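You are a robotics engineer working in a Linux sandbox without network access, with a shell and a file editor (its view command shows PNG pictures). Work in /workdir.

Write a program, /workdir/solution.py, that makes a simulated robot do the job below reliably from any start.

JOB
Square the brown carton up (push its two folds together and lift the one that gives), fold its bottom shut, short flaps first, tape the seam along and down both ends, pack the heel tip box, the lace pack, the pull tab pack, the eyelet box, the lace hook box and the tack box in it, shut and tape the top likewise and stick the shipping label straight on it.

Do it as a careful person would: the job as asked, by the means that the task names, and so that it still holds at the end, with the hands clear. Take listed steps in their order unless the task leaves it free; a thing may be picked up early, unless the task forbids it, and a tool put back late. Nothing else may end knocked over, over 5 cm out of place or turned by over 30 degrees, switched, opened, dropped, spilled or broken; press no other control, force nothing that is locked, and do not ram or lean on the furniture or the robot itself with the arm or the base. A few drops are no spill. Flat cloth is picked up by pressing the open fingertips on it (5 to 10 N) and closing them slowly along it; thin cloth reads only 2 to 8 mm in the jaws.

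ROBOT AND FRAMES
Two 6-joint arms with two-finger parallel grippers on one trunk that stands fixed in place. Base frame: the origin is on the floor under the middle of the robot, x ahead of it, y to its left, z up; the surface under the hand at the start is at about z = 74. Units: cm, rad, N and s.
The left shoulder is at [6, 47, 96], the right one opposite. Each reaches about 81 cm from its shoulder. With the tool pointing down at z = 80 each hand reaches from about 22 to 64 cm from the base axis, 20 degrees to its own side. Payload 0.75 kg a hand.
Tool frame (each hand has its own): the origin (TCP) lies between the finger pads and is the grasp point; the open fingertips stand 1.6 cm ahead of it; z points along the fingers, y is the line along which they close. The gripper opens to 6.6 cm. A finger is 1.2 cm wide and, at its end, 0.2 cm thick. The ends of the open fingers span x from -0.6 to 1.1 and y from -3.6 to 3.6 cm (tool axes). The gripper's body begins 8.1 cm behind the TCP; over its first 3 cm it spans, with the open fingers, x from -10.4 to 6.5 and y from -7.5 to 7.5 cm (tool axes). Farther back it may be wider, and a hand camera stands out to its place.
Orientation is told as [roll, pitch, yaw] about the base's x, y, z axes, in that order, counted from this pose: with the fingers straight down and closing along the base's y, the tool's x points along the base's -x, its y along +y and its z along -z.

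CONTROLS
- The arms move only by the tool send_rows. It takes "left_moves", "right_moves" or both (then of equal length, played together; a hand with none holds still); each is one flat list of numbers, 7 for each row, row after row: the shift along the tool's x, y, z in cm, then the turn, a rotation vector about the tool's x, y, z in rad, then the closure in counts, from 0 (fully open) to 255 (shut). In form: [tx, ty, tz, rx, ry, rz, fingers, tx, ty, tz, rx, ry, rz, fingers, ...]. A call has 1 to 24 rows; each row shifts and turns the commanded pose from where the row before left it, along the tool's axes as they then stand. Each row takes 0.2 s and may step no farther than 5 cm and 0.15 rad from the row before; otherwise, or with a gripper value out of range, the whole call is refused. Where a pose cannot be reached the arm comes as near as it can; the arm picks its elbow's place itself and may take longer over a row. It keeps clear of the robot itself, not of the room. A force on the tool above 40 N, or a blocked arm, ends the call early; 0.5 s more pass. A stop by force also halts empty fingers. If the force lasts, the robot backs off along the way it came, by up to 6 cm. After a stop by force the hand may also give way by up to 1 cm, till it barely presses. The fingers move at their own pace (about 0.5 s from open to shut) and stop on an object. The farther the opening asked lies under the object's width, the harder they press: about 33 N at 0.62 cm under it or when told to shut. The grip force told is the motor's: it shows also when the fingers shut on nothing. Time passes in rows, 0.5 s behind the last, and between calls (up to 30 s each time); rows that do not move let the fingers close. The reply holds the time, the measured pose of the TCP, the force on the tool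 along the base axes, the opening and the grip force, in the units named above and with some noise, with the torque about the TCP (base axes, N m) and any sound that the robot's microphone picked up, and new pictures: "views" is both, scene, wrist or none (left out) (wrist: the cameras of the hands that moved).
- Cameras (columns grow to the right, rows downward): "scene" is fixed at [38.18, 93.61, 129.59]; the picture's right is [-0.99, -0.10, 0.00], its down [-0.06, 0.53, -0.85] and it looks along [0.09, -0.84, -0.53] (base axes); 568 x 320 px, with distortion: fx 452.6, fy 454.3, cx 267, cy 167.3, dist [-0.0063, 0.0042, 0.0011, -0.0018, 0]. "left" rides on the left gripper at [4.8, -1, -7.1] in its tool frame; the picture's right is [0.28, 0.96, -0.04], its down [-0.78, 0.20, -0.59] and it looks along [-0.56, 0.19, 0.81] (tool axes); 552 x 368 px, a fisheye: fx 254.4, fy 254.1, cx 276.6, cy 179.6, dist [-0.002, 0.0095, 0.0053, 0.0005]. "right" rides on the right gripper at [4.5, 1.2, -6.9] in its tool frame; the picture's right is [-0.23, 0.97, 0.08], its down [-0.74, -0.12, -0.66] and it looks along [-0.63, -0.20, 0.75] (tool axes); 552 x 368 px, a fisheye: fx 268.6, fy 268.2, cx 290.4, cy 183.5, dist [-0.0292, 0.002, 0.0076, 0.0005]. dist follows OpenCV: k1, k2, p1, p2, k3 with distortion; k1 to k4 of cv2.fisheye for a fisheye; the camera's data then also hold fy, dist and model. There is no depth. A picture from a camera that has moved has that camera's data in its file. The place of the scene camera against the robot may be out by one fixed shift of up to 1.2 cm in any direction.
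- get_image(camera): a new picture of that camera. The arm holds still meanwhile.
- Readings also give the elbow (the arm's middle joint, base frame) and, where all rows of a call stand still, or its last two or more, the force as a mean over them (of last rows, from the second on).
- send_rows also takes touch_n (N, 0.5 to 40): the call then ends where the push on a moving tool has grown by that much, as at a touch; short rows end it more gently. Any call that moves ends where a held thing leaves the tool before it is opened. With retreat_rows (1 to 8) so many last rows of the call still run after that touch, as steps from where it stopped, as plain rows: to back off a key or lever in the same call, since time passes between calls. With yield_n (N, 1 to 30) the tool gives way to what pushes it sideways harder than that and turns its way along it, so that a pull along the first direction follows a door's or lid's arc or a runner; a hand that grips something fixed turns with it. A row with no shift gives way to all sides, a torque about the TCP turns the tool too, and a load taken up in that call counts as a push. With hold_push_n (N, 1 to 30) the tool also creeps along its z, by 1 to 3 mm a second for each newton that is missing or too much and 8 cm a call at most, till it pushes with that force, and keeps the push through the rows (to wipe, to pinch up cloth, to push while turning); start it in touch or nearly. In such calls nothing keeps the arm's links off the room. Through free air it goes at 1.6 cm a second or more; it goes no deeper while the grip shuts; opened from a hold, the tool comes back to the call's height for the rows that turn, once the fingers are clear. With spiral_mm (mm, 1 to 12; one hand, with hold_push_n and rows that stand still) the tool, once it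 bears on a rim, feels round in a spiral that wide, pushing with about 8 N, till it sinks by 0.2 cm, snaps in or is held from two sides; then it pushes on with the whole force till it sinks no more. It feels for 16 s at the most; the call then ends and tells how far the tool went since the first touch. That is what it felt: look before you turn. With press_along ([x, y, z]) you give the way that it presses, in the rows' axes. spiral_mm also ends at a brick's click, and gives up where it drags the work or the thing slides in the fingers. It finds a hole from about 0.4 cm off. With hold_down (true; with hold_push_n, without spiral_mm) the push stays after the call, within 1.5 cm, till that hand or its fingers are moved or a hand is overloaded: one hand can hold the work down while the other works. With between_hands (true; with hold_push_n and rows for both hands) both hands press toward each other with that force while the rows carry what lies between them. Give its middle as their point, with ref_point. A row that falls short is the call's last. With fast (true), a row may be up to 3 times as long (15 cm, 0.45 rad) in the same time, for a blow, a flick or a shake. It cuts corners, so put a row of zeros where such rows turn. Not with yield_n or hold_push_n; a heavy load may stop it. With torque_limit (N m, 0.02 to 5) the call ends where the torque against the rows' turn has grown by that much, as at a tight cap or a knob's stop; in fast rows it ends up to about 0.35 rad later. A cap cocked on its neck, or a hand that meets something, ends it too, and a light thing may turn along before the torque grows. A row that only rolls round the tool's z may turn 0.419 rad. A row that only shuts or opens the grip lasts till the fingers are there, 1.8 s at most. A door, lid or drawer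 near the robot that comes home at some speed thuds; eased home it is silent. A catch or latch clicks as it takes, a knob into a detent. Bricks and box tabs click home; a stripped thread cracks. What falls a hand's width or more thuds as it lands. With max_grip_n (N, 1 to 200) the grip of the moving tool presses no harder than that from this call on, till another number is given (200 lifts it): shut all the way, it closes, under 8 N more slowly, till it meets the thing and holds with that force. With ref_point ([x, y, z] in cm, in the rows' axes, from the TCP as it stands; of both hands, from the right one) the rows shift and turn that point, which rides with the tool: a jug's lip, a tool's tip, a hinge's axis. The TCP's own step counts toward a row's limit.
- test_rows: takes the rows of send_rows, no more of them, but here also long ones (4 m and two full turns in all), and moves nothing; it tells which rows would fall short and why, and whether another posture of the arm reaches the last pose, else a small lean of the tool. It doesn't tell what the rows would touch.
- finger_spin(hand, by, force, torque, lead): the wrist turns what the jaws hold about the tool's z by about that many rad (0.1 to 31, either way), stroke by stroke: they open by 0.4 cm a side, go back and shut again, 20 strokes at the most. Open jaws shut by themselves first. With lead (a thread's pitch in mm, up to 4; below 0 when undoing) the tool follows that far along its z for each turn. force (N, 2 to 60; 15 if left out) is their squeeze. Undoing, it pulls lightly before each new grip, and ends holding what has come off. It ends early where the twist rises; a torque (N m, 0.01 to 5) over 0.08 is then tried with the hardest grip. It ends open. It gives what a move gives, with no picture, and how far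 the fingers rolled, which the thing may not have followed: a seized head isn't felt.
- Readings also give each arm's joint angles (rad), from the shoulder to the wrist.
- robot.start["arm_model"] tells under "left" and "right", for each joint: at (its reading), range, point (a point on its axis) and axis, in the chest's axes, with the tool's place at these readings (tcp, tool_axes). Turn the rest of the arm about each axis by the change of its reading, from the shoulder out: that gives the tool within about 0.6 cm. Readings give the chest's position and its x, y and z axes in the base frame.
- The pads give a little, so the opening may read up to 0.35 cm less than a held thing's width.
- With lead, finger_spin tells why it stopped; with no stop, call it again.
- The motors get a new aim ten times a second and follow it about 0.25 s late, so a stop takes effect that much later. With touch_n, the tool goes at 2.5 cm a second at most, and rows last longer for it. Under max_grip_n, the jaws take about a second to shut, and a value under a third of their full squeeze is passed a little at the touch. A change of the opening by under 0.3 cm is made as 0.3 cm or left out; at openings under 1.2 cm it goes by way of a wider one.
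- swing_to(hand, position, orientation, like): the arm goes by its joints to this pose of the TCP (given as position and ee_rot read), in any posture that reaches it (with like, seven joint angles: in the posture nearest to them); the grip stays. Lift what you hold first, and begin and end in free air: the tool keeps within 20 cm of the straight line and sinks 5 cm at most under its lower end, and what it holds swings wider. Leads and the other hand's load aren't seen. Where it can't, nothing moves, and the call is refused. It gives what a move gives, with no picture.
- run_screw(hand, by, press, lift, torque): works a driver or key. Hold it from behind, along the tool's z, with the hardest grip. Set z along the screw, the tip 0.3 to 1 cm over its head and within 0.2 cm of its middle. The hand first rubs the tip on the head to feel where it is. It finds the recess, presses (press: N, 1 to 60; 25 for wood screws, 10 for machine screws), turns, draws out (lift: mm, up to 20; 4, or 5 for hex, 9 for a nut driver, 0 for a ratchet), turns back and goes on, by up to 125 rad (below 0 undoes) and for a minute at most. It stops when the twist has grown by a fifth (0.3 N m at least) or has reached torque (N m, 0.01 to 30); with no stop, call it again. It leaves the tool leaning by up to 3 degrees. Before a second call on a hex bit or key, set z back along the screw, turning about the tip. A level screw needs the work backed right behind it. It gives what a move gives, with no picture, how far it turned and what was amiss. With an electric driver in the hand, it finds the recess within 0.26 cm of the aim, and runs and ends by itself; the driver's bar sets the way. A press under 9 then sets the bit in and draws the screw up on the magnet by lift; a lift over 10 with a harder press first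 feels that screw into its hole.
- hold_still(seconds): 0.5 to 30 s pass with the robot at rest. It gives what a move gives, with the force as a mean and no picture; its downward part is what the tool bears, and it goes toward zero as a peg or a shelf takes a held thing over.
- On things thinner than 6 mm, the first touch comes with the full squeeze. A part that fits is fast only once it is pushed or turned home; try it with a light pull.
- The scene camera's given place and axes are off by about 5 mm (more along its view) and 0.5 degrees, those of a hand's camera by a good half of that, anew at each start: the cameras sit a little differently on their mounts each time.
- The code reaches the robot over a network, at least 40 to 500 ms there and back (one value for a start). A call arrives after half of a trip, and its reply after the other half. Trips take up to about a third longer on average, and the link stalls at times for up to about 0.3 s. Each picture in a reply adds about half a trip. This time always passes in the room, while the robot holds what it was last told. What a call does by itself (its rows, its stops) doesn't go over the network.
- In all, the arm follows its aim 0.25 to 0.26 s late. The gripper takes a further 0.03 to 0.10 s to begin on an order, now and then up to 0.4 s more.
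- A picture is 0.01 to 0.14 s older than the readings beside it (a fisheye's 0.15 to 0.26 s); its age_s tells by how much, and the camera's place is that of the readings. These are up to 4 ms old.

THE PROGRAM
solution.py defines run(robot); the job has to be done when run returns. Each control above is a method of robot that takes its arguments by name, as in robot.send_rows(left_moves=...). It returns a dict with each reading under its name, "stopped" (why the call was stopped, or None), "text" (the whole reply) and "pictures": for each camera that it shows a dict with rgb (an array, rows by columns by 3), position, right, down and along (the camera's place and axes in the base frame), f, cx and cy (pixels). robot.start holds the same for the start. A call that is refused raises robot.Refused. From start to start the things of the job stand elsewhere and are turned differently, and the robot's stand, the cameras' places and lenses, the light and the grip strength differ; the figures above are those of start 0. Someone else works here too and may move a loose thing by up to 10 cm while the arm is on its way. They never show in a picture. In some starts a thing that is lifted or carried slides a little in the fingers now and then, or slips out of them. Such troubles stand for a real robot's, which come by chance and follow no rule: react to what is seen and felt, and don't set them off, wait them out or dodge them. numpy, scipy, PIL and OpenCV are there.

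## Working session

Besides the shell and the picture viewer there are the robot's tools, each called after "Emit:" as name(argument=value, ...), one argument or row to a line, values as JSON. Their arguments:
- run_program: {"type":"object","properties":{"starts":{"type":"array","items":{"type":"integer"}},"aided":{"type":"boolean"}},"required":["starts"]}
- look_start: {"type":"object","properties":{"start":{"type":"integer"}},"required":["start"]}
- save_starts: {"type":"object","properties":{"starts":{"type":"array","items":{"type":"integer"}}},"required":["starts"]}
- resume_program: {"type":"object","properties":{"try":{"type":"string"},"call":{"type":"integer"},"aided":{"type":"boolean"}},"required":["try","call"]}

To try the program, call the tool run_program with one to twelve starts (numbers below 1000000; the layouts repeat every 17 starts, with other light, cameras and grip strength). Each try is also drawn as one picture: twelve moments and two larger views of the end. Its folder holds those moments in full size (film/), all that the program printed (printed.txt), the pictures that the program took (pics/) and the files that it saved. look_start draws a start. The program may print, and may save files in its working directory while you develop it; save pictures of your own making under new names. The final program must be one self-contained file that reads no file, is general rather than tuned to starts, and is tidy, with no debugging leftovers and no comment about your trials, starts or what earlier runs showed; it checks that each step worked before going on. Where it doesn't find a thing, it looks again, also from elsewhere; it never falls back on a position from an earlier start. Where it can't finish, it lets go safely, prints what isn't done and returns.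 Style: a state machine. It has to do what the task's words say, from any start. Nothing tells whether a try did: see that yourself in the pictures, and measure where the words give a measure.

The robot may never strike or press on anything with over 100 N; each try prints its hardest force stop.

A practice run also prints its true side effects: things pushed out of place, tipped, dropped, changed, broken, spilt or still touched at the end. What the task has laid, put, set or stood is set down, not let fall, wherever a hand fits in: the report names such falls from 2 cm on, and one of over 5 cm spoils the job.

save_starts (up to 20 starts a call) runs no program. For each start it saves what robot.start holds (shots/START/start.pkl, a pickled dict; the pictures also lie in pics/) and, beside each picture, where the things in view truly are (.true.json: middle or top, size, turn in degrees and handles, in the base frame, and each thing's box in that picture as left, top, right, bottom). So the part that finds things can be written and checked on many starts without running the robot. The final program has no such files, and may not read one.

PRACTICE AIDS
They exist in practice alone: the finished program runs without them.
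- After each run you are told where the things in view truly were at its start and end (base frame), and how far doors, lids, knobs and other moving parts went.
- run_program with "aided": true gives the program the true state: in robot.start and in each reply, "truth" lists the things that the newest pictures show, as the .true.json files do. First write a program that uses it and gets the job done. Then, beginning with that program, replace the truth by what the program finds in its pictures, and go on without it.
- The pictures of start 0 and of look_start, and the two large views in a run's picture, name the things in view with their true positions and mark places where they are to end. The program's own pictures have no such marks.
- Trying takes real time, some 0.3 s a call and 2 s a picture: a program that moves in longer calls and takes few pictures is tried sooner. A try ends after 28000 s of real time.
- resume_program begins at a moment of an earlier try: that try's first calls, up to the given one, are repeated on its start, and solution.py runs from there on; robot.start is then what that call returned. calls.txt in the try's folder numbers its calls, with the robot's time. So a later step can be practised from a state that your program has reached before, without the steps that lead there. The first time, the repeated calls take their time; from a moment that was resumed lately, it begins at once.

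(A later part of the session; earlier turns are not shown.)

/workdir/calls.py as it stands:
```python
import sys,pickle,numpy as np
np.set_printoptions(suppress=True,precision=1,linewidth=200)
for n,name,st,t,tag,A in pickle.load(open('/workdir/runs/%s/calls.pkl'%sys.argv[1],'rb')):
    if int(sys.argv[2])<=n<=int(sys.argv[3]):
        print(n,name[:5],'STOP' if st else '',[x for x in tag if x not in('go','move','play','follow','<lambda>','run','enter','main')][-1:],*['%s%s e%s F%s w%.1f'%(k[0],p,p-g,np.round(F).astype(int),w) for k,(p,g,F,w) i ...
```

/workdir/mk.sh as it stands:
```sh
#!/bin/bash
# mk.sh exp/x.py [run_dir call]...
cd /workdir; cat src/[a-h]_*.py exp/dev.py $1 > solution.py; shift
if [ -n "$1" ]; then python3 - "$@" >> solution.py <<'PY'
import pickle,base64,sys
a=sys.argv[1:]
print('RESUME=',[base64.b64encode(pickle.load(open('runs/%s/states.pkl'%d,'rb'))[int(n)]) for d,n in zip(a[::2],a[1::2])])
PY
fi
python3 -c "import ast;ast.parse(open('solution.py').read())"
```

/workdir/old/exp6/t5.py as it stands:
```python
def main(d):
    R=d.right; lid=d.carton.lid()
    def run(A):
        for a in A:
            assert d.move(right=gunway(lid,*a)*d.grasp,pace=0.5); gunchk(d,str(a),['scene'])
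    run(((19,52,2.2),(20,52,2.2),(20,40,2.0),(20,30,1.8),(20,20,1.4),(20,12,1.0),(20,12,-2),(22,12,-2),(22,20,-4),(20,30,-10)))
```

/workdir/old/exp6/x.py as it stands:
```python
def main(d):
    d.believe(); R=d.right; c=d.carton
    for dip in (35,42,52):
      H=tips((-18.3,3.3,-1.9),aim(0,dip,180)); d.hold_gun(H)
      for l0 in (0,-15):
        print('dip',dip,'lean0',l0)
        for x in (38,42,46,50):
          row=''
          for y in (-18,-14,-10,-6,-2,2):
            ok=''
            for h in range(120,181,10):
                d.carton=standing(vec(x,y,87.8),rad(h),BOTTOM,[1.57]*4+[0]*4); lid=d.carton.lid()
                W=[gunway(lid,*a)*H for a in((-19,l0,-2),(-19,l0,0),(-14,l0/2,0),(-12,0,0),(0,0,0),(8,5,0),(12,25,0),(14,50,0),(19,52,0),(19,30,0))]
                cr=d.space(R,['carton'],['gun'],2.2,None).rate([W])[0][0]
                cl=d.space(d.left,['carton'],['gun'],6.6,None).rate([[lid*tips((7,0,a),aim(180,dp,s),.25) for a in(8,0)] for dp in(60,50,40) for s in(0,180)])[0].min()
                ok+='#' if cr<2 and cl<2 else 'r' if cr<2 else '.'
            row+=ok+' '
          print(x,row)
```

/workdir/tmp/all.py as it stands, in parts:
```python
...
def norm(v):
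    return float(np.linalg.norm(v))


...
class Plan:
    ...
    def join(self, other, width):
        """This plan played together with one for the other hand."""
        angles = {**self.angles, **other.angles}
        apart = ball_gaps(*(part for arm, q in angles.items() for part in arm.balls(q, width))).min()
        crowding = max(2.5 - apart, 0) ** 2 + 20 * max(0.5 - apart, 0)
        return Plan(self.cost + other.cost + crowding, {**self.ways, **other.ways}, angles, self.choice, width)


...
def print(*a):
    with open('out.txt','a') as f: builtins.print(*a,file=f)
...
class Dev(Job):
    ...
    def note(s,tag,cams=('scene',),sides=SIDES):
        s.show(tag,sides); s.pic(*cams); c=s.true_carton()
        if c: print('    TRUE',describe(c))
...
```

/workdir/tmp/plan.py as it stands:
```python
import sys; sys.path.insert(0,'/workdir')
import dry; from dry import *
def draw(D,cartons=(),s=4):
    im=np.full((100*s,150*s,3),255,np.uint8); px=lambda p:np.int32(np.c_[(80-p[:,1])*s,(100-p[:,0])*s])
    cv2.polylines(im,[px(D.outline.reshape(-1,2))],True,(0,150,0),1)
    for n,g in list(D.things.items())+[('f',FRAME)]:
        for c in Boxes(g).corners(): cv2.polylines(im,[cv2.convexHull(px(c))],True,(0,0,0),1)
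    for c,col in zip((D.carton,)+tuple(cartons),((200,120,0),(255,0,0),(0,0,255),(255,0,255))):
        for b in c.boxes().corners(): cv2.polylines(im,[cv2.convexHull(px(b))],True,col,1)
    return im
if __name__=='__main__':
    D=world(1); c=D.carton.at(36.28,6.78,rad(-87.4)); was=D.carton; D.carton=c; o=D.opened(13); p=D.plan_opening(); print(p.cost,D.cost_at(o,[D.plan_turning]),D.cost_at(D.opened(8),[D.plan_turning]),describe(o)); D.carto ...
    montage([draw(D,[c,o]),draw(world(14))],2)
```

```bash
cd /workdir && cat exp/dev.py && cat tmp/st.py && sed -n 1,200p runs/084_start129/out.txt | cut -c1-220 | grep -v "^   confirm carton" | head -90
```

```text
np.set_printoptions(suppress=True, precision=2, linewidth=200)
import traceback, time, pickle, builtins, base64, zlib, sys, copy
def print(*a):
    with open('out.txt','a') as f: builtins.print(*a,file=f)
def enc(o):
    if isinstance(o,dict): return {k:enc(v) for k,v in o.items()}
    if type(o) in (list,tuple): return type(o)(enc(v) for v in o)
    if type(o).__name__ in globals() and hasattr(o,'__dict__'): return {'@':type(o).__name__,'d':enc(o.__dict__)}
    return o
def dec(o):
    if isinstance(o,dict):
        if '@' in o:
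            x=object.__new__(globals()[o['@']]); x.__dict__.update(dec(o['d'])); return x
        return {k:dec(v) for k,v in o.items()}
    if type(o) in (list,tuple): return type(o)(dec(v) for v in o)
    return o
class Spy:
    def __init__(s,robot): s._r=robot; s.n=0; s.Refused=robot.Refused; s.start=dict(robot.start); s.hook=None; s.before=None
    def __getattr__(s,name):
        def call(**k):
            if s.before: s.before()
            s.n+=1
            r=getattr(s._r,name)(**k)
            if s.hook: s.hook(name,r)
            return r
        return call
def jac(link,q):
    P=link.frames(q)[2]; J=np.zeros((6,6))
    for i in range(6):
        d=np.zeros(6); d[i]=1e-4; Q=link.frames(q+d)[2]; J[:3,i]=(Q.p-P.p)/1e-4/100; J[3:,i]=turn_of(Q.R@P.R.T)/1e-4
    return J
def real(a): return a.force+np.linalg.solve(jac(a.link,a.q).T,vec(.25,2.2,1.9,.05,.15,0)*a.drift)[:3]
class Stop(Exception): pass
class Dev(Job):
    until=None
    def __init__(s, robot):
        spy=Spy(robot); s.T={}; s._fresh={}; s._states={}; s._pics=[]; s._calls=[]; s.v={}; s.off=np.zeros(3); s.state=None; s._t=time.time()
        res=globals().get('RESUME')
        if res:
            st=dec(min((pickle.loads(zlib.decompress(base64.b64decode(r))) for r in res),key=lambda q:abs(q['reply']['t']-spy.start.get('t',0))+sum(norm(np.subtract(q['reply'][k],spy.start.get(k,0))) for k in ('left_position','right_position')))); spy.start={**st['reply'],**spy.start}
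            spy.start.setdefault('arm_model',{k:{'point':[0,[6,y,0]]} for k,y in zip(SIDES,(47,-47))})
        Job.__init__(s,spy); spy.hook=s.hook
        if res:
            spy.n=st.pop('n'); st.pop('reply'); arms=st.pop('arms'); eyes=st.pop('eyes'); s.__dict__.update(st)
            for k in SIDES: s.arms[k].__dict__.update(arms[k].__dict__)
            for k,e in s.eyes.items(): e.mount,e.cast=eyes[k].mount,eyes[k].cast
            s.survey=getattr(s,s.state)
        else: s.hook('start',spy.start)
    def enter(s,state):
        s.state=state.__name__; s.snap(); print('== %s #%d t%.0f real%.0f cpu%.0f'%(s.state,s.robot.n,s.reply.get('t',0),time.time()-s._t,time.process_time()))
        if s.until and s.until(): raise Stop()
        return state()
    def report(s,state,e):
        print('!! #%d'%s.robot.n,state.__name__,str(e)[:80],[(f.name,f.lineno) for f in traceback.extract_tb(e.__traceback__)][2:]); s.show('at')
    def begin(s,plan,*g,**k):
        print('   #%d begin %s cost %.1f choice %s'%(s.robot.n,traceback.extract_stack()[-2].name,plan.cost,getattr(plan.choice,'cost',str(plan.choice)[:20])),[a.side[0] for a in plan.ways]); return Job.begin(s,plan,*g,**k)
    def shift(s,plan,there):
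        print('   shift to',there.site()*(1,1,57.3)); return Job.shift(s,plan,there)
    def see_carton(s,*o,**k):
        e=s.carton
        try: return Job.see_carton(s,*o,**k)
        finally:
            c=s.carton; t=s.true_carton()
            far=lambda a,b,k: np.abs(np.r_[(a.middle()-b.middle())/.6,wrap(yaw_of(a.pose)-yaw_of(b.pose),math.pi)/.03,(a.corner-b.corner)/.04,(a.upper_folds()-b.upper_folds())/.15]).max()>k
            if far(e,c,3): print('       meant',describe(e))
            print('       seen ',describe(c))
            if t and far(t,c,1): print('       TRUE ',describe(t))
    def take_stock(s):
        if 'brown carton' in s.T and not s.off.any(): s.off=s.carton.boxes().p[0]-s.T['brown carton']['centre']; print('   off',s.off)
        return Job.take_stock(s)
    def see_grasp(s):
        Job.see_grasp(s); g=s._fresh.get('red tape gun')
        if g: G=(s.right.pose*s.grasp.inv()).inv(); print('       TRUE gun',G(g['centre']+s.off)-(-14.13,5.05,0),G(g['handles'][0]+s.off)-(-23.5,3.3,0))
    def snap(s):
        st={k:v for k,v in s.__dict__.items() if k[0]!='_' and k not in('robot','left','right','reply','views','survey','until','carried')}
        st.update(n=s.robot.n,reply={k:v for k,v in s.reply.items() if k not in('pictures','truth')})
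        s._states[s.robot.n]=zlib.compress(pickle.dumps(enc(st)))
    def hook(s,name,r):
        if r.get('truth') and r.get('pictures'):
            for t in r['truth']: s.T[t['name']]=t; s._fresh[t['name']]=t
        for c,p in (r.get('pictures') or {}).items():
            p=dict(p); p['rgb']=cv2.imencode('.png',np.asarray(p['rgb'],np.uint8))[1].tobytes()
            s._pics.append(dict(n=s.robot.n,cam=c,data=p,truth=r.get('truth'),arms=enc(s.arms),eye=(s.eyes[c].mount,s.eyes[c].cast),carton=copy.deepcopy(enc(s.carton)),table=s.table,things=enc(s.things),taped=set(s.taped),off=s.off,grasp=enc(s.grasp),halves=dict(s.halves),tag=[f.name for f in traceback.extract_stack()[-11:-2]]))
        if name!='get_image':
            if name!='start': s._fresh={}
            s._calls.append((s.robot.n,name,r.get('stopped'),r.get('t'),[f.name for f in traceback.extract_stack()[-8:-4]],{k:(a.link.frames(joints_read(r,k)+a.offsets)[2](0,0,TIP),a.goal(0,0,TIP),r[k+'_contact_force'],r[k+'_width']) for k,a in s.arms.items() if k+'_contact_force' in r}))
            for l in r.get('text','').split('\n'):
                if l and not l.startswith(('t:','left_','right_','chest','truth','pictures','taken')) and 'joints allow' not in l and 'stops so far' not in l: print('   TXT',s.robot.n,l.split(' (the readings')[0].split('; the commanded')[0][:140])
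    def show(s,tag,sides=SIDES):
        for k in sides:
            a=s.arms[k]; m=a.pose; g=a.goal
            print(f"   #{s.robot.n} {tag} {k[0]} tip{m(0,0,TIP).round(1)} e{m.p-g.p} F{a.force.round()} w{a.width}")
    def pic(s,*cams):
        for c in cams: s.robot.get_image(camera=c)
    def true_carton(s):
        return true_carton(s._fresh,s.T,s.off,s.carton)
    def note(s,tag,cams=('scene',),sides=SIDES):
        s.show(tag,sides); s.pic(*cams); c=s.true_carton()
        if c: print('    TRUE',describe(c))
    def why(s,arm,way,**room):
        sp=s.space(arm,**room); q=arm.link.solve(np.array([a.p for a in way]),np.array([a.R for a in way])); q=np.unwrap(q,axis=1)
        print(arm.side,'cost',sp.rate([way])[0],'stretch',arm.link.span(q[0]).round())
        for k in (0,1): print('   slack',arm.link.slack(q[k]-arm.offsets),'bend',q[k,:,4].round(1))
        print('   free',sp.clearance(q[0]).round(1))
    def save(s):
        s.snap()
        pickle.dump(s._pics,open('pics.pkl','wb')); pickle.dump(s._calls,open('calls.pkl','wb')); pickle.dump(s._states,open('states.pkl','wb'))
WALLS=('front','right','back','left')
PARTS=['brown carton']+['brown carton %s wall'%w for w in WALLS[1:]]+['brown carton %s %s flap'%(w,e) for e in('bottom','top') for w in WALLS]
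def describe(c):
    return "(%.1f %.1f %.1f) yaw %.1f up %.2f corner %.1f"%(*c.middle(),math.degrees(yaw_of(c.pose)),c.pose.R[2,2],math.degrees(c.corner))+f" {np.degrees(c.upper_folds()).round().astype(int)}"
def true_carton(F,T,shift,prior=None):
    corner=prior.corner if prior else rad(2)
    for k in (1,2,3):
        if PARTS[k] in F: corner=rad(F[PARTS[k]]['now'] if k!=2 else 180-F[PARTS[k]]['now'])
    c=Carton(Pose(),corner,[rad(T[n]['now']) if n in T else 0 for n in PARTS[4:]]); B=c.boxes(); a=[];b=[]
    for k,n in enumerate(PARTS):
        if n in F:
            a.append(B.p[k]); b.append(F[n]['centre']+shift)
            if k>=4: a.append(flap_frame(wall_frames(c.pose,corner)[k%4],k%4,BOTTOM if k<8 else TOP,0).p); b.append(F[n]['pivot']+shift)
    if len(a)<3: return None
    a=np.array(a); b=np.array(b)
    if np.linalg.svd(a-a.mean(0))[1][1]<2: return None
    R=Rotation.align_vectors(b-b.mean(0),a-a.mean(0))[0].as_matrix(); c.pose=Pose(b.mean(0)-R@a.mean(0),R)
    return c
def run(robot):
    d=Dev(robot)
    try: main(d)
    except Stop: pass
    except Exception:
        e=sys.exc_info(); print('FAIL',repr(e[1])[:200],[(f.name,f.lineno) for f in traceback.extract_tb(e[2])][1:])
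    print('END #%d t%.0f real%.0f'%(d.robot.n,d.reply.get('t',0),time.time()-d._t)); d.save()
def gunchk(s,tag,cams=('scene',)):
    s.pic(*cams); c=s.true_carton(); lid=s.carton.lid(); L=lid.inv(); R=s.right
    G=L*R.pose*s.grasp.inv(); Gg=L*R.goal*s.grasp.inv(); g=s._fresh.get('red tape gun')
    t='#%d %s roller goal%s e%s F%s w%.2f'%(s.robot.n,tag,Gg.p.round(1),(G.p-Gg.p).round(1),(L.R@R.force).round(),R.width)
    if g: t+=' gun%s%s'%((L(g['centre']+s.off)-G(-14.13,5.05,0)).round(1),(L(g['handles'][0]+s.off)-G(-23.5,3.3,0)).round(1))
    if c: t+=' box%s r%s %s'%(L(c.middle()+c.pose.R[:,2]*c.upper_end()*5.25).round(1),np.degrees(L.R@turn_of(c.pose.R@s.carton.pose.R.T)).round(1),np.degrees(c.folds).round().astype(int))
    print(re.sub(' +',' ',t+' L e%s'%(L.R@(s.left.pose.p-s.left.goal.p)).round(1)))
"""load a Dev from a run's state"""
import sys; sys.path.insert(0,'/workdir'); sys.path.insert(0,'/workdir/tmp')
import dry; from dry import *
from plan import draw as top
def state(run,n):
    k=int(run.split('start')[1].split('_')[0])%17
    D=world(k); st=dec(pickle.loads(zlib.decompress(pickle.load(open('/workdir/runs/%s/states.pkl'%run,'rb'))[n])))
    st.pop('n'); rep=st.pop('reply'); arms=st.pop('arms'); eyes=st.pop('eyes'); D.__dict__.update(st)
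    for s in SIDES: D.arms[s].__dict__.update(arms[s].__dict__)
    D.reply={**D.reply,**rep}; D.survey=getattr(D,D.state)
    return D
def limits(D,plan,width=6.6,skip=()):
    for arm,q in plan.angles.items():
        c,r=arm.balls(q,width); out=[]
        G=dict(D.things,frame=FRAME,table=[(Pose((60,0,D.table-10)),(60,90,10))])
        for i in range(len(q)):
            d,n,b=min((float((Boxes(g).distance(c[i])-r).min()),n,int((Boxes(g).distance(c[i])-r).argmin())) for n,g in G.items() if n not in skip)
            out.append('%s:%d %.1f'%(n[:5],b-len(r),d))
        print(arm.side,' | '.join(out))
== survey #0 t0 real0 cpu0
   calibrated 0.79820603 0.943767572633552 [43.31 -1.12 -1.37 74.43] [ 0.57  0.21 -0.54 -0.75 -0.64 -0.97] [-0.86 -0.24  0.38  1.16 -0.28  0.18]
== take_stock #53 t120 real98 cpu3
   off [ 0.31 -0.22  0.02]
   search spares board 0.7003405221339387 [38.73 28.61 75.28]
   search tape gun 0.905829596412556 [ 64.81 -29.05  77.19]
   search shipping label 0.8915929203539823 [ 76.34 -33.79  81.93]
   search heel tip box 0.8448275862068966 [44.43 28.86 75.13]
   search lace pack 0.7307692307692307 [33.76 27.8  75.12]
   search pull tab pack 0.8176470588235294 [42.5  20.11 75.16]
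   search eyelet box 0.8673469387755102 [33.65 20.6  75.19]
   search lace hook box 0.9927393437712133 [32.94 36.3  75.28]
   search tack box 0.8777777777777778 [43.6  37.26 75.12]
== square_up #59 t131 real130 cpu17
   site 24 1.9670743253244416
   shift to [ 41.28  -8.92 -84.73]
   #59 begin shift cost 0.3 choice 3 ['l', 'r']
   pressed [(19, np.float64(1.0)), (21, np.float64(1.0))]
   pressed [(17, np.float64(1.3)), (19, np.float64(1.3))]
   carton share 0.86
       seen  (42.0 -9.2 75.1) yaw -82.6 up 0.00 corner 2.2 [1 0 1 0]
   #75 begin open_up cost 2.1 choice (1, np.float64(13.0) ['l', 'r']
   pinch 0.046244454186459616 1.0750556993166498 -0.0200731632792757
!! #85 square_up a hand has slipped off its fold [('square_up', 2092), ('open_up', 1503), ('lift_fold', 1487), ('check', 1119)]
   #85 at l tip[39.6 11.4 74.8] e[0.22 0.08 0.  ] F[-7.  6.  5.] w6.6
   #85 at r tip[ 44.  -23.5  79.3] e[0.29 0.11 0.13] F[  0.   1. -10.] w6.6
   carton share 0.86
       seen  (42.1 -9.4 75.2) yaw -82.5 up 0.00 corner 2.4 [1 0 1 0]
== square_up #93 t194 real194 cpu21
   site 9 1.2406629835754934
   #93 begin open_up cost 2.2 choice (1, np.float64(13.0) ['l', 'r']
   pinch -0.006089463991405641 1.0882898937581644 2.5435313613497192
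   given 1.5255658402367684
   carton share 0.89
       seen  (43.2 -14.5 83.3) yaw -82.4 up 0.00 corner 85.7 [-2  0  1  0]
== stand #112 t241 real243 cpu23
   #112 begin turn_over cost 3.1 choice [<<run_path>.Carton  ['l', 'r']
   pressed [(24, np.float64(0.5)), (13, np.float64(1.0))]
   carton share 0.15
   carton share 0.21
       seen  (43.2 -14.5 88.1) yaw -82.4 up -1.00 corner 90.0 [-2  0  1  0]
       TRUE  (25.7 -17.6 87.1) yaw -88.4 up -0.90 corner 84.7 [0 0 0 0]
!! #127 stand the carton is not to be made out [('stand', 2099), ('turn_over', 1654), ('see_carton', 2286), ('see_carton', 1319)]
   #127 at l tip[ 33.1   2.6 115.1] e[ 0.07  0.08 -0.  ] F[ 1. -0. -6.] w6.6
   #127 at r tip[ 36.8 -33.4 114.9] e[ 0.17 -0.18 -0.16] F[ 2. -0. -5.] w6.6
   carton share 0.23
   carton share 0.17
       seen  (43.2 -14.5 88.1) yaw -82.4 up -1.00 corner 90.0 [-2  0  1  0]
       TRUE  (25.7 -17.6 87.0) yaw -88.4 up -0.90 corner 84.7 [0 0 0 0]
!! #139 stand the carton is not to be made out [('see_carton', 1319)]
   #139 at l tip[ 33.2   2.3 115.3] e[ 0.21 -0.17  0.18] F[  0.   0. -10.] w6.6
   #139 at r tip[ 39.  -26.9 118.3] e[ 0.32 -0.15 -0.55] F[-10.  -1. -11.] w6.6
   carton share 0.18
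   carton share 0.18
       seen  (43.2 -14.5 88.1) yaw -82.4 up -1.00 corner 90.0 [-2  0  1  0]
       TRUE  (25.7 -17.6 87.0) yaw -88.4 up -0.90 corner 84.6 [0 0 0 0]
!! #151 stand the carton is not to be made out [('see_carton', 1319)]
   #151 at l tip[ 33.1   2.5 115.2] e[0.06 0.01 0.1 ] F[ 2. -2. -7.] w6.6
   #151 at r tip[ 38.8 -26.9 118.8] e[ 0.1  -0.17 -0.13] F[-11.  -2. -11.] w6.6
   carton share 0.19
   carton share 0.18
       seen  (43.2 -14.5 88.1) yaw -82.4 up -1.00 corner 90.0 [-2  0  1  0]
       TRUE  (25.7 -17.6 87.0) yaw -88.4 up -0.90 corner 84.5 [0 0 0 0]
!! #163 stand the carton is not to be made out [('see_carton', 1319)]
   #163 at l tip[ 32.8   2.5 115.3] e[-0.17 -0.01  0.15] F[-0. -0. -8.] w6.6
   #163 at r tip[ 39.  -27.  118.7] e[ 0.32 -0.3  -0.24] F[-12.  -1. -11.] w6.6
   carton share 0.19
   carton share 0.18
       seen  (43.2 -14.5 88.1) yaw -82.4 up -1.00 corner 90.0 [-2  0  1  0]
       TRUE  (25.7 -17.6 87.0) yaw -88.4 up -0.90 corner 84.4 [0 0 0 0]
!! #175 stand the carton is not to be made out [('see_carton', 1319)]
   #175 at l tip[ 33.2   2.5 115. ] e[ 0.16 -0.02 -0.09] F[ 1.  0. -9.] w6.6
   #175 at r tip[ 39.  -27.1 118.6] e[ 0.29 -0.31 -0.26] F[-10.  -3. -11.] w6.6
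Not done: shutting and taping the bottom, packing the heel tip box, packing the lace pack, packing the pull tab pack, packing the eyelet box, packing the lace hook box, packing the tack box, shutting and taping the top, 
END #181 t509 real1336
```

```bash
cd /workdir && python3 calls.py runs/084_start129 112 122 2>/dev/null || python3 calls.py 084_start129 112 122; ls runs/084_start129 runs/084_start129/film; cat tmp/pv.py
```

```text
113 send_  ['arrives'] l[41.2  1.9 85.2] e[ 0.2  0.2 -0.4] F[ 2 -4  4] w6.6 r[ 45.3 -30.6  85.5] e[ 0.   0.1 -0.1] F[-2  1  4] w6.6
115 send_  ['turn_over'] l[41.8 -2.1 83.3] e[ 0.3  0.4 -0.3] F[-11  14  11] w6.6 r[ 45.  -26.8  83.6] e[ 0.2 -0.3  0. ] F[ 4 -4 -2] w6.6
116 send_  ['press'] l[41.9 -2.1 83.2] e[ 0.3  0.5 -0.4] F[-14  22  11] w6.6 r[ 45.2 -26.8  83.6] e[ 0.5 -0.9  0. ] F[  9 -12  -6] w6.6
117 send_  ['follow_pressing'] l[42.1 -2.  92.1] e[ 0.5  0.6 -0.5] F[-3  6 -9] w6.6 r[ 45.2 -26.7  92.7] e[ 0.6 -0.9  0. ] F[ 1 -8 -8] w6.6
118 send_  ['follow_pressing'] l[42.8 -2.1 89.3] e[1.2 0.5 1.2] F[-12  16  12] w6.6 r[ 45.6 -26.8  88.7] e[ 0.9 -1.   0.7] F[ -9 -10  11] w6.6
119 send_  ['turn_over'] l[41.1  1.9 90.2] e[0.1 0.1 0.1] F[11 -9 -9] w6.6 r[ 45.4 -30.8  90.2] e[ 0.1 -0.1  0.1] F[-1  1 -9] w6.6
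120 send_  ['arrives'] l[ 35.4  -0.6 109.5] e[-0.   0.1  0.1] F[-1  0 -9] w6.6 r[ 34.1 -31.3 106.2] e[ 0.2 -0.1 -0.2] F[12 -1  4] w6.6
runs/084_start129:
calls.pkl
calls.txt
film
film.png
out.txt
pics
pics.pkl
printed.txt
solution.py
states.pkl

runs/084_start129/film:
00_0s.png
01_17s.png
02_63s.png
03_90s.png
04_119s.png
05_171s.png
06_201s.png
07_266s.png
08_318s.png
09_370s.png
10_463s.png
11_509s.png
"""pv.py cols scale run:n,n,n ... : montage of pictures by call number (a-b ranges ok)"""
import sys; sys.path.insert(0,'/workdir/tmp')
from L import *
I=[]
for a in sys.argv[3:]:
    run,ns=a.split(':'); d=glob.glob('/workdir/runs/'+run.replace('/','_start'))[0]; P=pickle.load(open(d+'/pics.pkl','rb'))
    for n in ns.split(','):
        cam=n[-1] if n[-1] in 'lrs' else ''; n=n.rstrip('lrs'); lo,hi=(map(int,n.split('-')) if '-' in n else (int(n),int(n)))
        for p in P:
            if lo<=p['n']<=hi and p['cam'].startswith(cam):
                im=cv2.imdecode(np.frombuffer(p['data']['rgb'],np.uint8),-1); cv2.putText(im,'%s #%d'%(run,p['n']),(5,22),0,.7,(255,255,0),2); I.append(im)
montage(I,int(sys.argv[1]),s=float(sys.argv[2]))
```

```bash
cd /workdir && python3 tmp/pv.py 3 0.8 084/129:109-123
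```

```text
(no output)
```

View /workdir/tmp/m.png

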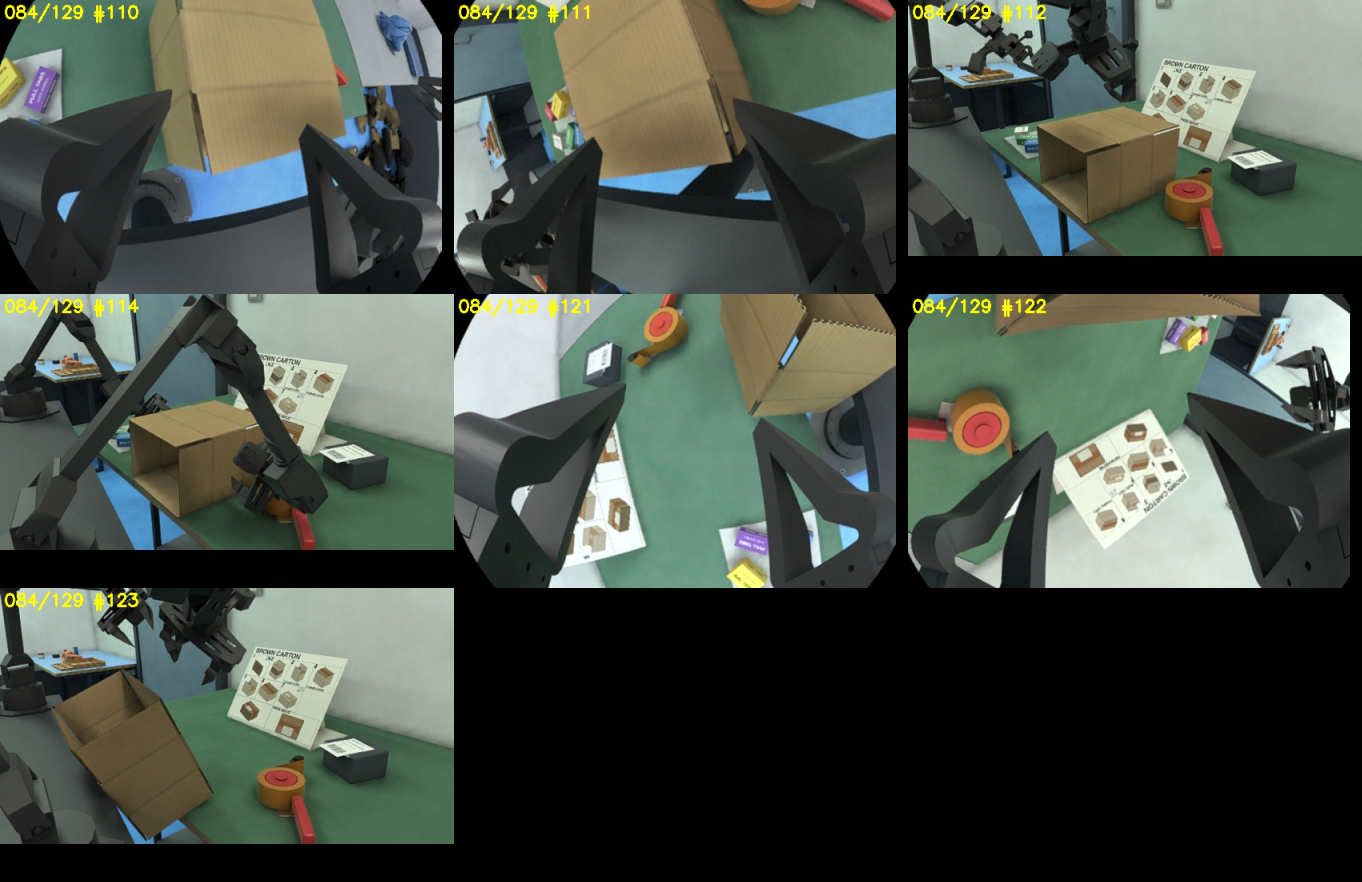

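```bash
cd /workdir && cat runs/084_start129/printed.txt | cut -c1-400 | head -20; sed -n 112,121p runs/084_start129/calls.txt | cut -c1-300; cat > tmp/tu.py <<'E'
import sys,glob,pickle,numpy as np
np.set_printoptions(suppress=True,precision=1,linewidth=220)
for pat in sys.argv[1:]:
  for d in sorted(glob.glob('/workdir/runs/%s_*'%pat)):
    try: C=pickle.load(open(d+'/calls.pkl','rb'))
    except Exception: continue
    rows=[c for c in C if 'turn_over' in c[4] and 'follow_pressing' in c[4]]
    out=[]
    for c in rows:
        l,r=c[5]['left'],c[5]['right']; u=l[1]-r[1]; u/=np.linalg.norm(u)
        out.append('#%d sq%.1f dz%.1f,%.1f'%(c[0],(l[0]-l[1]-r[0]+r[1])@u,(l[0]-l[1])[2],(r[0]-r[1])[2]))
    print(d[-12:],' | '.join(out))
E
python3 tmp/tu.py 083 084
```

```text
112 242.2 s get_image
113 248.0 s send_rows
114 248.2 s get_image
115 250.5 s send_rows
116 251.4 s send_rows
117 255.4 s send_rows
118 259.1 s send_rows
119 261.1 s send_rows
120 266.1 s send_rows
121 266.6 s get_image
s/083_start1 #103 sq1.4 dz-0.3,-0.2 | #104 sq1.5 dz0.1,-0.2 | #232 sq1.2 dz-0.2,-0.6 | #233 sq1.2 dz0.0,-0.1
/083_start10 #101 sq1.3 dz-0.5,-0.1 | #102 sq1.3 dz-0.2,-0.0 | #241 sq1.6 dz-0.2,-0.5 | #242 sq1.6 dz0.3,0.4
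/083_start11 #97 sq1.7 dz-0.4,-0.2 | #98 sq1.6 dz-0.1,0.1 | #227 sq1.3 dz-0.3,0.0 | #228 sq1.2 dz-0.1,-0.1
/083_start12 #95 sq1.6 dz-0.2,-0.3 | #96 sq1.6 dz-0.1,0.1
/083_start13 #103 sq1.6 dz-0.3,-0.2 | #104 sq1.5 dz0.2,0.1 | #242 sq1.6 dz-0.2,-0.1 | #243 sq1.5 dz-0.1,0.2
/083_start14 #102 sq1.6 dz-0.3,-0.3 | #103 sq1.8 dz-0.1,-0.2 | #401 sq1.4 dz0.2,-0.7 | #402 sq1.6 dz-0.3,-0.1
/083_start15 #105 sq1.6 dz-0.2,-0.2 | #106 sq1.6 dz-0.1,-0.0 | #233 sq1.2 dz-0.3,-0.3 | #234 sq1.2 dz-0.3,-0.2
/083_start16 #86 sq1.4 dz-0.7,0.0 | #87 sq1.5 dz-0.2,-0.1 | #213 sq1.4 dz-0.1,0.0 | #214 sq1.4 dz-0.2,-0.1
s/083_start2 #101 sq1.6 dz-0.3,-0.4 | #102 sq1.6 dz-0.0,-0.1 | #235 sq1.2 dz-0.3,-0.2 | #236 sq1.1 dz-0.1,-0.1
s/083_start6 #104 sq1.0 dz0.1,-0.2 | #105 sq1.3 dz-0.1,-0.2
s/083_start8 #98 sq1.6 dz-0.4,-0.1 | #99 sq1.5 dz-0.1,0.1 | #235 sq1.3 dz-0.4,-0.1 | #236 sq1.4 dz-0.3,-0.1
s/083_start9 #96 sq1.4 dz-0.1,-0.1 | #97 sq1.7 dz-0.2,-0.1 | #226 sq1.2 dz-0.3,-0.2 | #227 sq1.3 dz-0.1,0.0
084_start119 #84 sq1.8 dz-0.3,-0.1 | #85 sq1.6 dz-0.2,-0.0 | #225 sq1.5 dz-0.2,0.0 | #226 sq1.5 dz-0.2,0.1
084_start121 #99 sq1.7 dz-0.7,-0.2 | #100 sq1.7 dz-0.2,0.0 | #238 sq1.5 dz-0.2,-0.6 | #239 sq1.6 dz-0.4,-0.0
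084_start122 #104 sq1.7 dz-0.0,-0.3 | #105 sq1.7 dz-0.1,-0.1
084_start123 #105 sq1.7 dz-0.2,-0.3 | #106 sq1.6 dz0.2,0.1
084_start124 #88 sq1.6 dz-0.1,-0.0 | #89 sq1.9 dz-0.1,0.2 | #224 sq1.5 dz-0.2,0.2 | #225 sq1.6 dz-0.1,0.0
084_start125 #106 sq1.5 dz-0.1,-0.4 | #107 sq1.5 dz0.2,0.1 | #233 sq1.4 dz-0.2,-0.2 | #234 sq1.4 dz-0.1,-0.1
084_start126 #97 sq1.6 dz-0.1,0.1 | #98 sq1.9 dz-0.0,0.0 | #238 sq1.2 dz-0.4,-0.2 | #239 sq1.1 dz0.1,0.2
084_start129 #117 sq1.5 dz-0.5,0.0 | #118 sq1.5 dz1.2,0.7
084_start131 #82 sq2.1 dz-0.2,-0.3 | #83 sq2.0 dz-0.2,0.0 | #214 sq1.3 dz-0.1,-0.4 | #215 sq1.5 dz-0.1,0.0
084_start132 #100 sq2.0 dz-0.0,-0.2 | #101 sq1.9 dz-0.1,0.1 | #280 sq1.6 dz-0.1,0.0 | #281 sq1.4 dz0.0,-0.1
084_start133 #100 sq1.7 dz-0.2,-0.3 | #101 sq1.7 dz0.1,-0.0
084_start135 #85 sq1.4 dz-0.5,-0.1 | #86 sq1.4 dz-0.1,-0.0 | #219 sq1.5 dz-0.4,-0.2 | #220 sq1.6 dz-0.1,-0.0
```

```bash
cd /workdir && cat > exp/pic.py <<'E'
def main(d):
    d.note('now',('scene','left','right'))
E
./mk.sh exp/pic.py 084_start129 112
```

```text
(no output)
```

Emit:
resume_program(
  try="084_start129",
  call=117,
  aided=true,
)

```text
start 129: the program ran to its end; ended at 257 s after 3 calls; force stops 0; side effects: order carton right is still touched; order carton left is still touched; picture: runs/085_start129/film.png
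truly, at the start (base frame, cm): brown carton middle [43.0, -0.9, 74.6], turned -78.0 degrees; heel tip box middle [44.0, 29.1, 76.8], turned -49.0 degrees; brown carton inside top [38.7, -1.8, 83.2], turned -78.0 degrees; lace pack middle [33.4, 27.9, 76.2], turned -41.0 degrees; pull tab pack middle [42.2, 20.3, 76.0], turned -22.0 degrees; eyelet box middle [33.3, 20.7, 76.5], turned -24.0 degrees; lace hook box middle [32.5, 36.3, 76.5], turned -107.0 degrees; tack box middle [43.2, 37.5, 76.4], turned 39.0 degrees; shipping label middle [76.2, -33.3, 81.9], turned -100.0 degrees; spares board middle [38.4, 28.5, 74.7], turned -174.0 degrees; brown carton left bottom flap middle [33.5, 0.7, 75.2], turned to 0.0 degrees (shut 90.0, open 0.0); brown carton front bottom flap middle [33.8, -2.8, 74.6], turned to 0.0 degrees (shut 90.0, open 0.0); brown carton back bottom flap middle [37.4, -19.5, 75.5], turned to 0.0 degrees (shut 90.0, open 0.0); brown carton left wall middle [42.3, 2.5, 75.2], turned to 2.0 degrees (shut 90.0, open 0.0); brown carton left top flap middle [51.1, 4.4, 75.2], turned to 0.0 degrees (shut 90.0, open 0.0); brown carton right bottom flap middle [38.5, -22.8, 74.9], turned to -0.0 degrees (shut 90.0, open 0.0)
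truly, at the end (base frame, cm): brown carton middle [33.7, -15.6, 89.5], turned -84.0 degrees; heel tip box middle [44.0, 29.1, 76.8], turned -49.0 degrees; lace pack middle [33.4, 27.9, 76.2], turned -41.0 degrees; pull tab pack middle [42.2, 20.3, 76.0], turned -22.0 degrees; eyelet box middle [33.3, 20.7, 76.5], turned -24.0 degrees; lace hook box middle [32.5, 36.3, 76.5], turned -107.0 degrees; tack box middle [43.2, 37.5, 76.4], turned 39.0 degrees; shipping label middle [76.2, -33.3, 81.9], turned -100.0 degrees; brown carton left wall middle [40.9, -2.3, 90.2], turned to 91.1 degrees (shut 90.0, open 0.0); brown carton right wall middle [43.7, -26.5, 90.7], turned to 91.1 degrees (shut 90.0, open 0.0); brown carton left bottom flap middle [40.0, -2.2, 99.1], turned to 0.0 degrees (shut 90.0, open 0.0); brown carton right bottom flap middle [42.7, -26.4, 99.6], turned to -0.0 degrees (shut 90.0, open 0.0); brown carton left top flap middle [41.9, -2.4, 81.2], turned to 0.0 degrees (shut 90.0, open 0.0); brown carton right top flap middle [44.6, -26.6, 81.7], turned to -0.0 degrees (shut 90.0, open 0.0); brown carton back wall middle [50.9, -13.2, 91.3], turned to 88.9 degrees (shut 90.0, open 0.0); brown carton back bottom flap middle [49.8, -13.2, 100.7], turned to 0.0 degrees (shut 90.0, open 0.0)
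truly, parts that move: brown carton left bottom flap turns from 90 (shut) to 0 (open) degrees: 0 at the start, 0 to 0 on the way, 0 at the end; brown carton front bottom flap turns from 90 (shut) to 0 (open) degrees: 0 at the start, 0 to 0 on the way, 0 at the end; brown carton back bottom flap turns from 90 (shut) to 0 (open) degrees: 0 at the start, 0 to 0 on the way, 0 at the end; brown carton left wall turns from 90 (shut) to 0 (open) degrees: 2 at the start, 2 to 97.6 on the way, 91.1 at the end; brown carton left top flap turns from 90 (shut) to 0 (open) degrees: 0 at the start, 0 to 0 on the way, 0 at the end; brown carton right bottom flap turns from 90 (shut) to 0 (open) degrees: -0 at the start, -0 to -0 on the way, -0 at the end; brown carton right wall turns from 90 (shut) to 0 (open) degrees: 2 at the start, 2 to 133.1 on the way, 91.1 at the end; brown carton back wall turns from 90 (shut) to 0 (open) degrees: 178 at the start, 46.9 to 178 on the way, 88.9 at the end
```

Emit:
resume_program(
  try="084_start129",
  call=118,
  aided=true,
)

```text
start 129: the program ran to its end; ended at 260 s after 3 calls; force stops 0; side effects: order carton right is still touched; order carton left is still touched; picture: runs/086_start129/film.png
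truly, at the start (base frame, cm): brown carton middle [43.0, -0.9, 74.6], turned -78.0 degrees; heel tip box middle [44.0, 29.1, 76.8], turned -49.0 degrees; brown carton inside top [38.7, -1.8, 83.2], turned -78.0 degrees; lace pack middle [33.4, 27.9, 76.2], turned -41.0 degrees; pull tab pack middle [42.2, 20.3, 76.0], turned -22.0 degrees; eyelet box middle [33.3, 20.7, 76.5], turned -24.0 degrees; lace hook box middle [32.5, 36.3, 76.5], turned -107.0 degrees; tack box middle [43.2, 37.5, 76.4], turned 39.0 degrees; shipping label middle [76.2, -33.3, 81.9], turned -100.0 degrees; spares board middle [38.4, 28.5, 74.7], turned -174.0 degrees; brown carton left bottom flap middle [33.5, 0.7, 75.2], turned to 0.0 degrees (shut 90.0, open 0.0); brown carton front bottom flap middle [33.8, -2.8, 74.6], turned to 0.0 degrees (shut 90.0, open 0.0); brown carton back bottom flap middle [37.4, -19.5, 75.5], turned to 0.0 degrees (shut 90.0, open 0.0); brown carton left wall middle [42.3, 2.5, 75.2], turned to 2.0 degrees (shut 90.0, open 0.0); brown carton left top flap middle [51.1, 4.4, 75.2], turned to 0.0 degrees (shut 90.0, open 0.0); brown carton right bottom flap middle [38.5, -22.8, 74.9], turned to -0.0 degrees (shut 90.0, open 0.0)
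truly, at the end (base frame, cm): brown carton middle [34.4, -15.5, 93.4], turned -84.0 degrees; heel tip box middle [44.0, 29.1, 76.8], turned -49.0 degrees; brown carton inside top [44.1, -14.5, 93.9], turned -84.0 degrees; lace pack middle [33.4, 27.9, 76.2], turned -41.0 degrees; eyelet box middle [33.3, 20.7, 76.5], turned -24.0 degrees; tack box middle [43.2, 37.5, 76.4], turned 39.0 degrees; shipping label middle [76.2, -33.3, 81.9], turned -100.0 degrees; brown carton left wall middle [41.0, -2.4, 89.8], turned to 91.3 degrees (shut 90.0, open 0.0); brown carton right wall middle [43.5, -26.6, 89.8], turned to 91.3 degrees (shut 90.0, open 0.0); brown carton left top flap middle [37.3, -2.7, 81.6], turned to -0.2 degrees (shut 90.0, open 0.0); brown carton right top flap middle [39.7, -27.0, 81.7], turned to -0.1 degrees (shut 90.0, open 0.0); brown carton left bottom flap middle [44.7, -2.0, 98.0], turned to 0.0 degrees (shut 90.0, open 0.0); brown carton right bottom flap middle [47.1, -26.2, 98.0], turned to -0.0 degrees (shut 90.0, open 0.0); brown carton back wall middle [50.1, -13.5, 86.2], turned to 88.7 degrees (shut 90.0, open 0.0); red tape gun middle [52.9, -38.0, 77.3], turned 58.0 degrees; brown carton back top flap middle [45.6, -13.9, 78.0], turned to 9.1 degrees (shut 90.0, open 0.0)
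truly, parts that move: brown carton left bottom flap turns from 90 (shut) to 0 (open) degrees: 0 at the start, 0 to 0 on the way, 0 at the end; brown carton front bottom flap turns from 90 (shut) to 0 (open) degrees: 0 at the start, 0 to 0 on the way, 0 at the end; brown carton back bottom flap turns from 90 (shut) to 0 (open) degrees: 0 at the start, 0 to 0 on the way, 0 at the end; brown carton left wall turns from 90 (shut) to 0 (open) degrees: 2 at the start, 2 to 91.4 on the way, 91.3 at the end; brown carton left top flap turns from 90 (shut) to 0 (open) degrees: 0 at the start, -0.3 to 0 on the way, -0.2 at the end; brown carton right bottom flap turns from 90 (shut) to 0 (open) degrees: -0 at the start, -0 to -0 on the way, -0 at the end; brown carton right wall turns from 90 (shut) to 0 (open) degrees: 90.9 at the start, 90.9 to 91.4 on the way, 91.3 at the end; brown carton right top flap turns from 90 (shut) to 0 (open) degrees: -0 at the start, -0.1 to -0 on the way, -0.1 at the end
```

```bash
cd /workdir && cat tmp/t5.py && python3 tmp/t5.py 084 | cut -c1-230; cat tmp/ed.py
```

```text
import pickle,glob,re,sys,numpy as np
for d in sorted(sum((glob.glob('runs/%s*'%a) for a in sys.argv[1:]),[])):
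    t=open(d+'/out.txt').read(); C={c[0]:c for c in pickle.load(open(d+'/calls.pkl','rb'))}
    for m in re.finditer(r'#(\d+) begin run_tape cost (\S+)(.*?)(?===|\Z)',t,re.S):
        b=m[3]; pr=re.findall(r'pressed \[\((-?\d+), np.float64\((\S+?)\)',b); w=re.findall(r'wall \S+ press (\S+) given (\S+)',b)
        mv=re.search(r'meant \((\S+) (\S+) \S+ yaw (\S+).*\n.*seen  \((\S+) (\S+) \S+ yaw (\S+)',b); mv='moved %.1f %.0f'%(np.hypot(float(mv[1])-float(mv[4]),float(mv[2])-float(mv[5])),float(mv[6])-float(mv[3])) if mv else ''
        n=int(m[1]); drag=[]
        for k in range(n+3,n+40):
            if k in C and k+1 in C and 'roll' in C[k][4] and C[k+1][4][-2:]!=C[k][4][-2:] and 'roll' not in C[k+1][4]: e=C[k][5]['right'][0]-C[k][5]['right'][1]; drag.append('%.1f/%.1f'%(np.hypot(*e[:2]),e[2]))
        print(d[5:].replace('_start','/'),n,m[2],'L',' '.join('/'.join(p) for p in pr),'W',' '.join('/'.join(p) for p in w),'drag',drag[:1],''.join(x[0] for x in re.findall(r'\b(rip|snap)\b',b)),mv,*[[round(float(v),1) for v in x.split(',')] for x in re.findall(r'tape \[(.*)\]',b) if x!='1.0, 1.0, 1.0'])
084/119 150 0.3 L 20/2.1 16/2.2 W 2.0/1.8 2.4/1.9 3.4/2.2 4.3/2.2 4.2/2.3 4.2/2.3 4.2/2.2 4.1/1.3 4.3/1.4 4.3/1.3 drag ['0.1/1.6'] rsrsrrrrrrrrrrrrs moved 2.2 2 [1.0, 1.0, 1.0]
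084/119 415 0.2 L 21/2.0 21/2.1 W 3.1/2.0 3.1/1.8 3.1/1.8 2.9/1.5 3.3/1.7 3.3/1.7 drag ['0.1/1.1'] rsrrrrrrrrrrrrsrs 
084/121 164 0.7 L 19/2.1 17/2.2 W 2.9/1.9 3.7/1.9 4.3/2.1 4.3/1.9 4.3/1.8 4.3/1.2 4.3/1.3 4.3/1.2 drag ['0.3/1.5'] rsrrrrrrrrrrrrs moved 2.5 3
084/121 440 0.8 L 25/2.1 24/2.1 W 3.0/1.8 3.4/2.0 3.4/1.8 2.8/1.7 2.8/1.5 2.8/1.5 drag ['0.4/1.2'] rsrrrrrrrrrrrsrrs 
084/122 172 2.0 L 20/2.1 14/2.1 W 2.7/1.9 2.7/1.9 2.7/1.8 2.4/1.6 4.3/1.5 4.3/1.5 drag ['0.2/1.4'] rrrrrrrrrrrrs 
084/123 173 2.4 L 13/2.1 14/2.0 W 3.6/1.9 4.3/1.9 4.3/1.8 4.3/1.7 4.3/1.6 4.3/0.2 4.3/-0.9 4.3/-1.1 drag ['1.6/1.2'] rsrrrs moved 16.4 35 [0.2, 1.0, 0.0]
084/124 155 0.5 L 18/2.1 21/2.2 W 3.6/1.8 4.3/1.9 4.3/2.0 4.3/1.7 4.3/1.7 2.6/1.7 3.1/1.7 3.1/1.6 drag ['0.4/1.7'] rsrrrrrrrrrrrs 
084/124 499 0.3 L 22/2.1 19/2.1 W 4.3/2.0 4.3/1.6 4.3/1.7 3.3/1.6 3.3/1.6 3.3/1.5 drag ['0.1/1.5'] rsrrrrrrrrrrrsrrs 
084/125 172 1.5 L 22/2.1 22/2.1 W 2.8/1.9 2.8/1.9 2.8/1.8 2.0/1.6 2.6/1.6 2.6/1.5 drag ['0.1/1.3'] rrrrrrrrrrrrrs 
084/125 424 2.3 L 26/2.0 22/2.1 W 2.7/2.0 2.7/1.9 2.7/1.9 2.5/1.5 2.5/1.5 2.9/1.7 drag ['0.2/1.2'] rsrrrrrrrrrrrrrrsrrs moved 0.6 1
084/126 164 0.3 L 19/2.1 21/2.0 W 2.4/2.0 2.9/2.1 3.8/2.4 3.8/2.4 3.8/2.3 3.1/1.6 3.5/1.7 3.5/1.7 drag ['0.2/1.7'] rsrrrrrrrrrrrs 
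084/126 435 0.3 L 20/2.1 22/2.1 W 3.1/1.9 3.1/1.8 3.1/1.8 2.8/1.5 3.3/1.6 3.3/1.6 drag ['0.2/1.3'] rsrrrrrrrrrrrrrsrs  [1.0, 1.0, 1.0]
084/131 149 1.0 L 17/2.0 20/2.0 W 2.8/1.9 2.8/1.8 2.8/1.8 3.2/1.6 3.6/1.8 3.6/1.7 drag ['0.3/1.3'] rrrrrrrrrrrrrs 
084/131 395 0.3 L 24/2.1 20/2.2 W 2.5/2.0 2.5/1.9 2.5/1.9 3.2/1.7 3.2/1.6 3.2/1.6 drag ['0.5/1.2'] rsrrrrrrrrrrrrsrs 
084/132 166 0.7 L 14/2.0 W 4.3/1.2 4.3/1.2 4.3/1.4 4.3/1.3 4.3/1.3 4.3/1.2 drag ['0.0/0.1']  moved 1.2 -2
084/132 215 0.9 L 14/2.1 14/2.2 W 4.3/1.8 4.3/1.8 4.3/1.7 4.3/0.8 4.3/0.8 4.3/0.8 drag ['0.1/1.4'] rrrrrrrrrrrrs moved 2.6 4 [1.0, 1.0, 1.0]
084/132 467 0.3 L 19/2.1 17/2.0 W 4.3/1.7 4.3/1.8 4.3/1.8 3.8/1.8 3.8/1.8 3.8/1.7 drag ['0.5/1.2'] rsrrrrrrrrrsrs 
084/133 203 2.8 L 13/2.0 W 4.3/1.4 4.3/1.7 4.3/1.6 4.3/1.6 4.3/1.7 4.3/1.7 drag ['0.1/-0.1']  moved 1.9 1
084/133 253 2.9 L 14/2.0 W 4.3/1.3 4.3/1.0 4.3/1.1 4.3/1.1 4.3/1.1 4.3/1.0 drag ['0.2/-0.1']  moved 3.3 3
084/133 300 3.9 L 17/2.1 15/2.1 W 2.7/1.9 3.2/1.9 3.5/2.2 3.5/2.2 3.5/2.1 2.6/1.6 3.0/1.7 4.3/1.3 drag ['0.2/1.9'] rsrrrrrrrrrrrrrrs 
084/135 152 0.3 L 19/2.1 20/2.1 W 4.0/2.2 4.0/2.2 4.0/2.1 3.1/1.6 3.5/1.8 3.5/1.7 drag ['0.4/1.5'] rrrrrrrrrrrrs 
084/135 417 0.3 L 22/2.1 20/2.2 W 2.5/1.8 3.0/1.9 3.0/1.9 3.3/1.8 3.3/1.6 3.3/1.6 drag ['0.5/1.3'] rsrrrrrrrrrrrrrsrrs 
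def sub(f,a,b,n=1):
    s=open('/workdir/'+f).read(); assert s.count(a)>=1,(f,a[:60]); assert n!=1 or s.count(a)==1,('many',f,a[:60]); open('/workdir/'+f,'w').write(s.replace(a,b))
def between(f,a,b,new):
    s=open('/workdir/'+f).read(); i=s.index(a); j=s.index(b,i) if b else len(s); open('/workdir/'+f,'w').write(s[:i]+new+s[j:])
```

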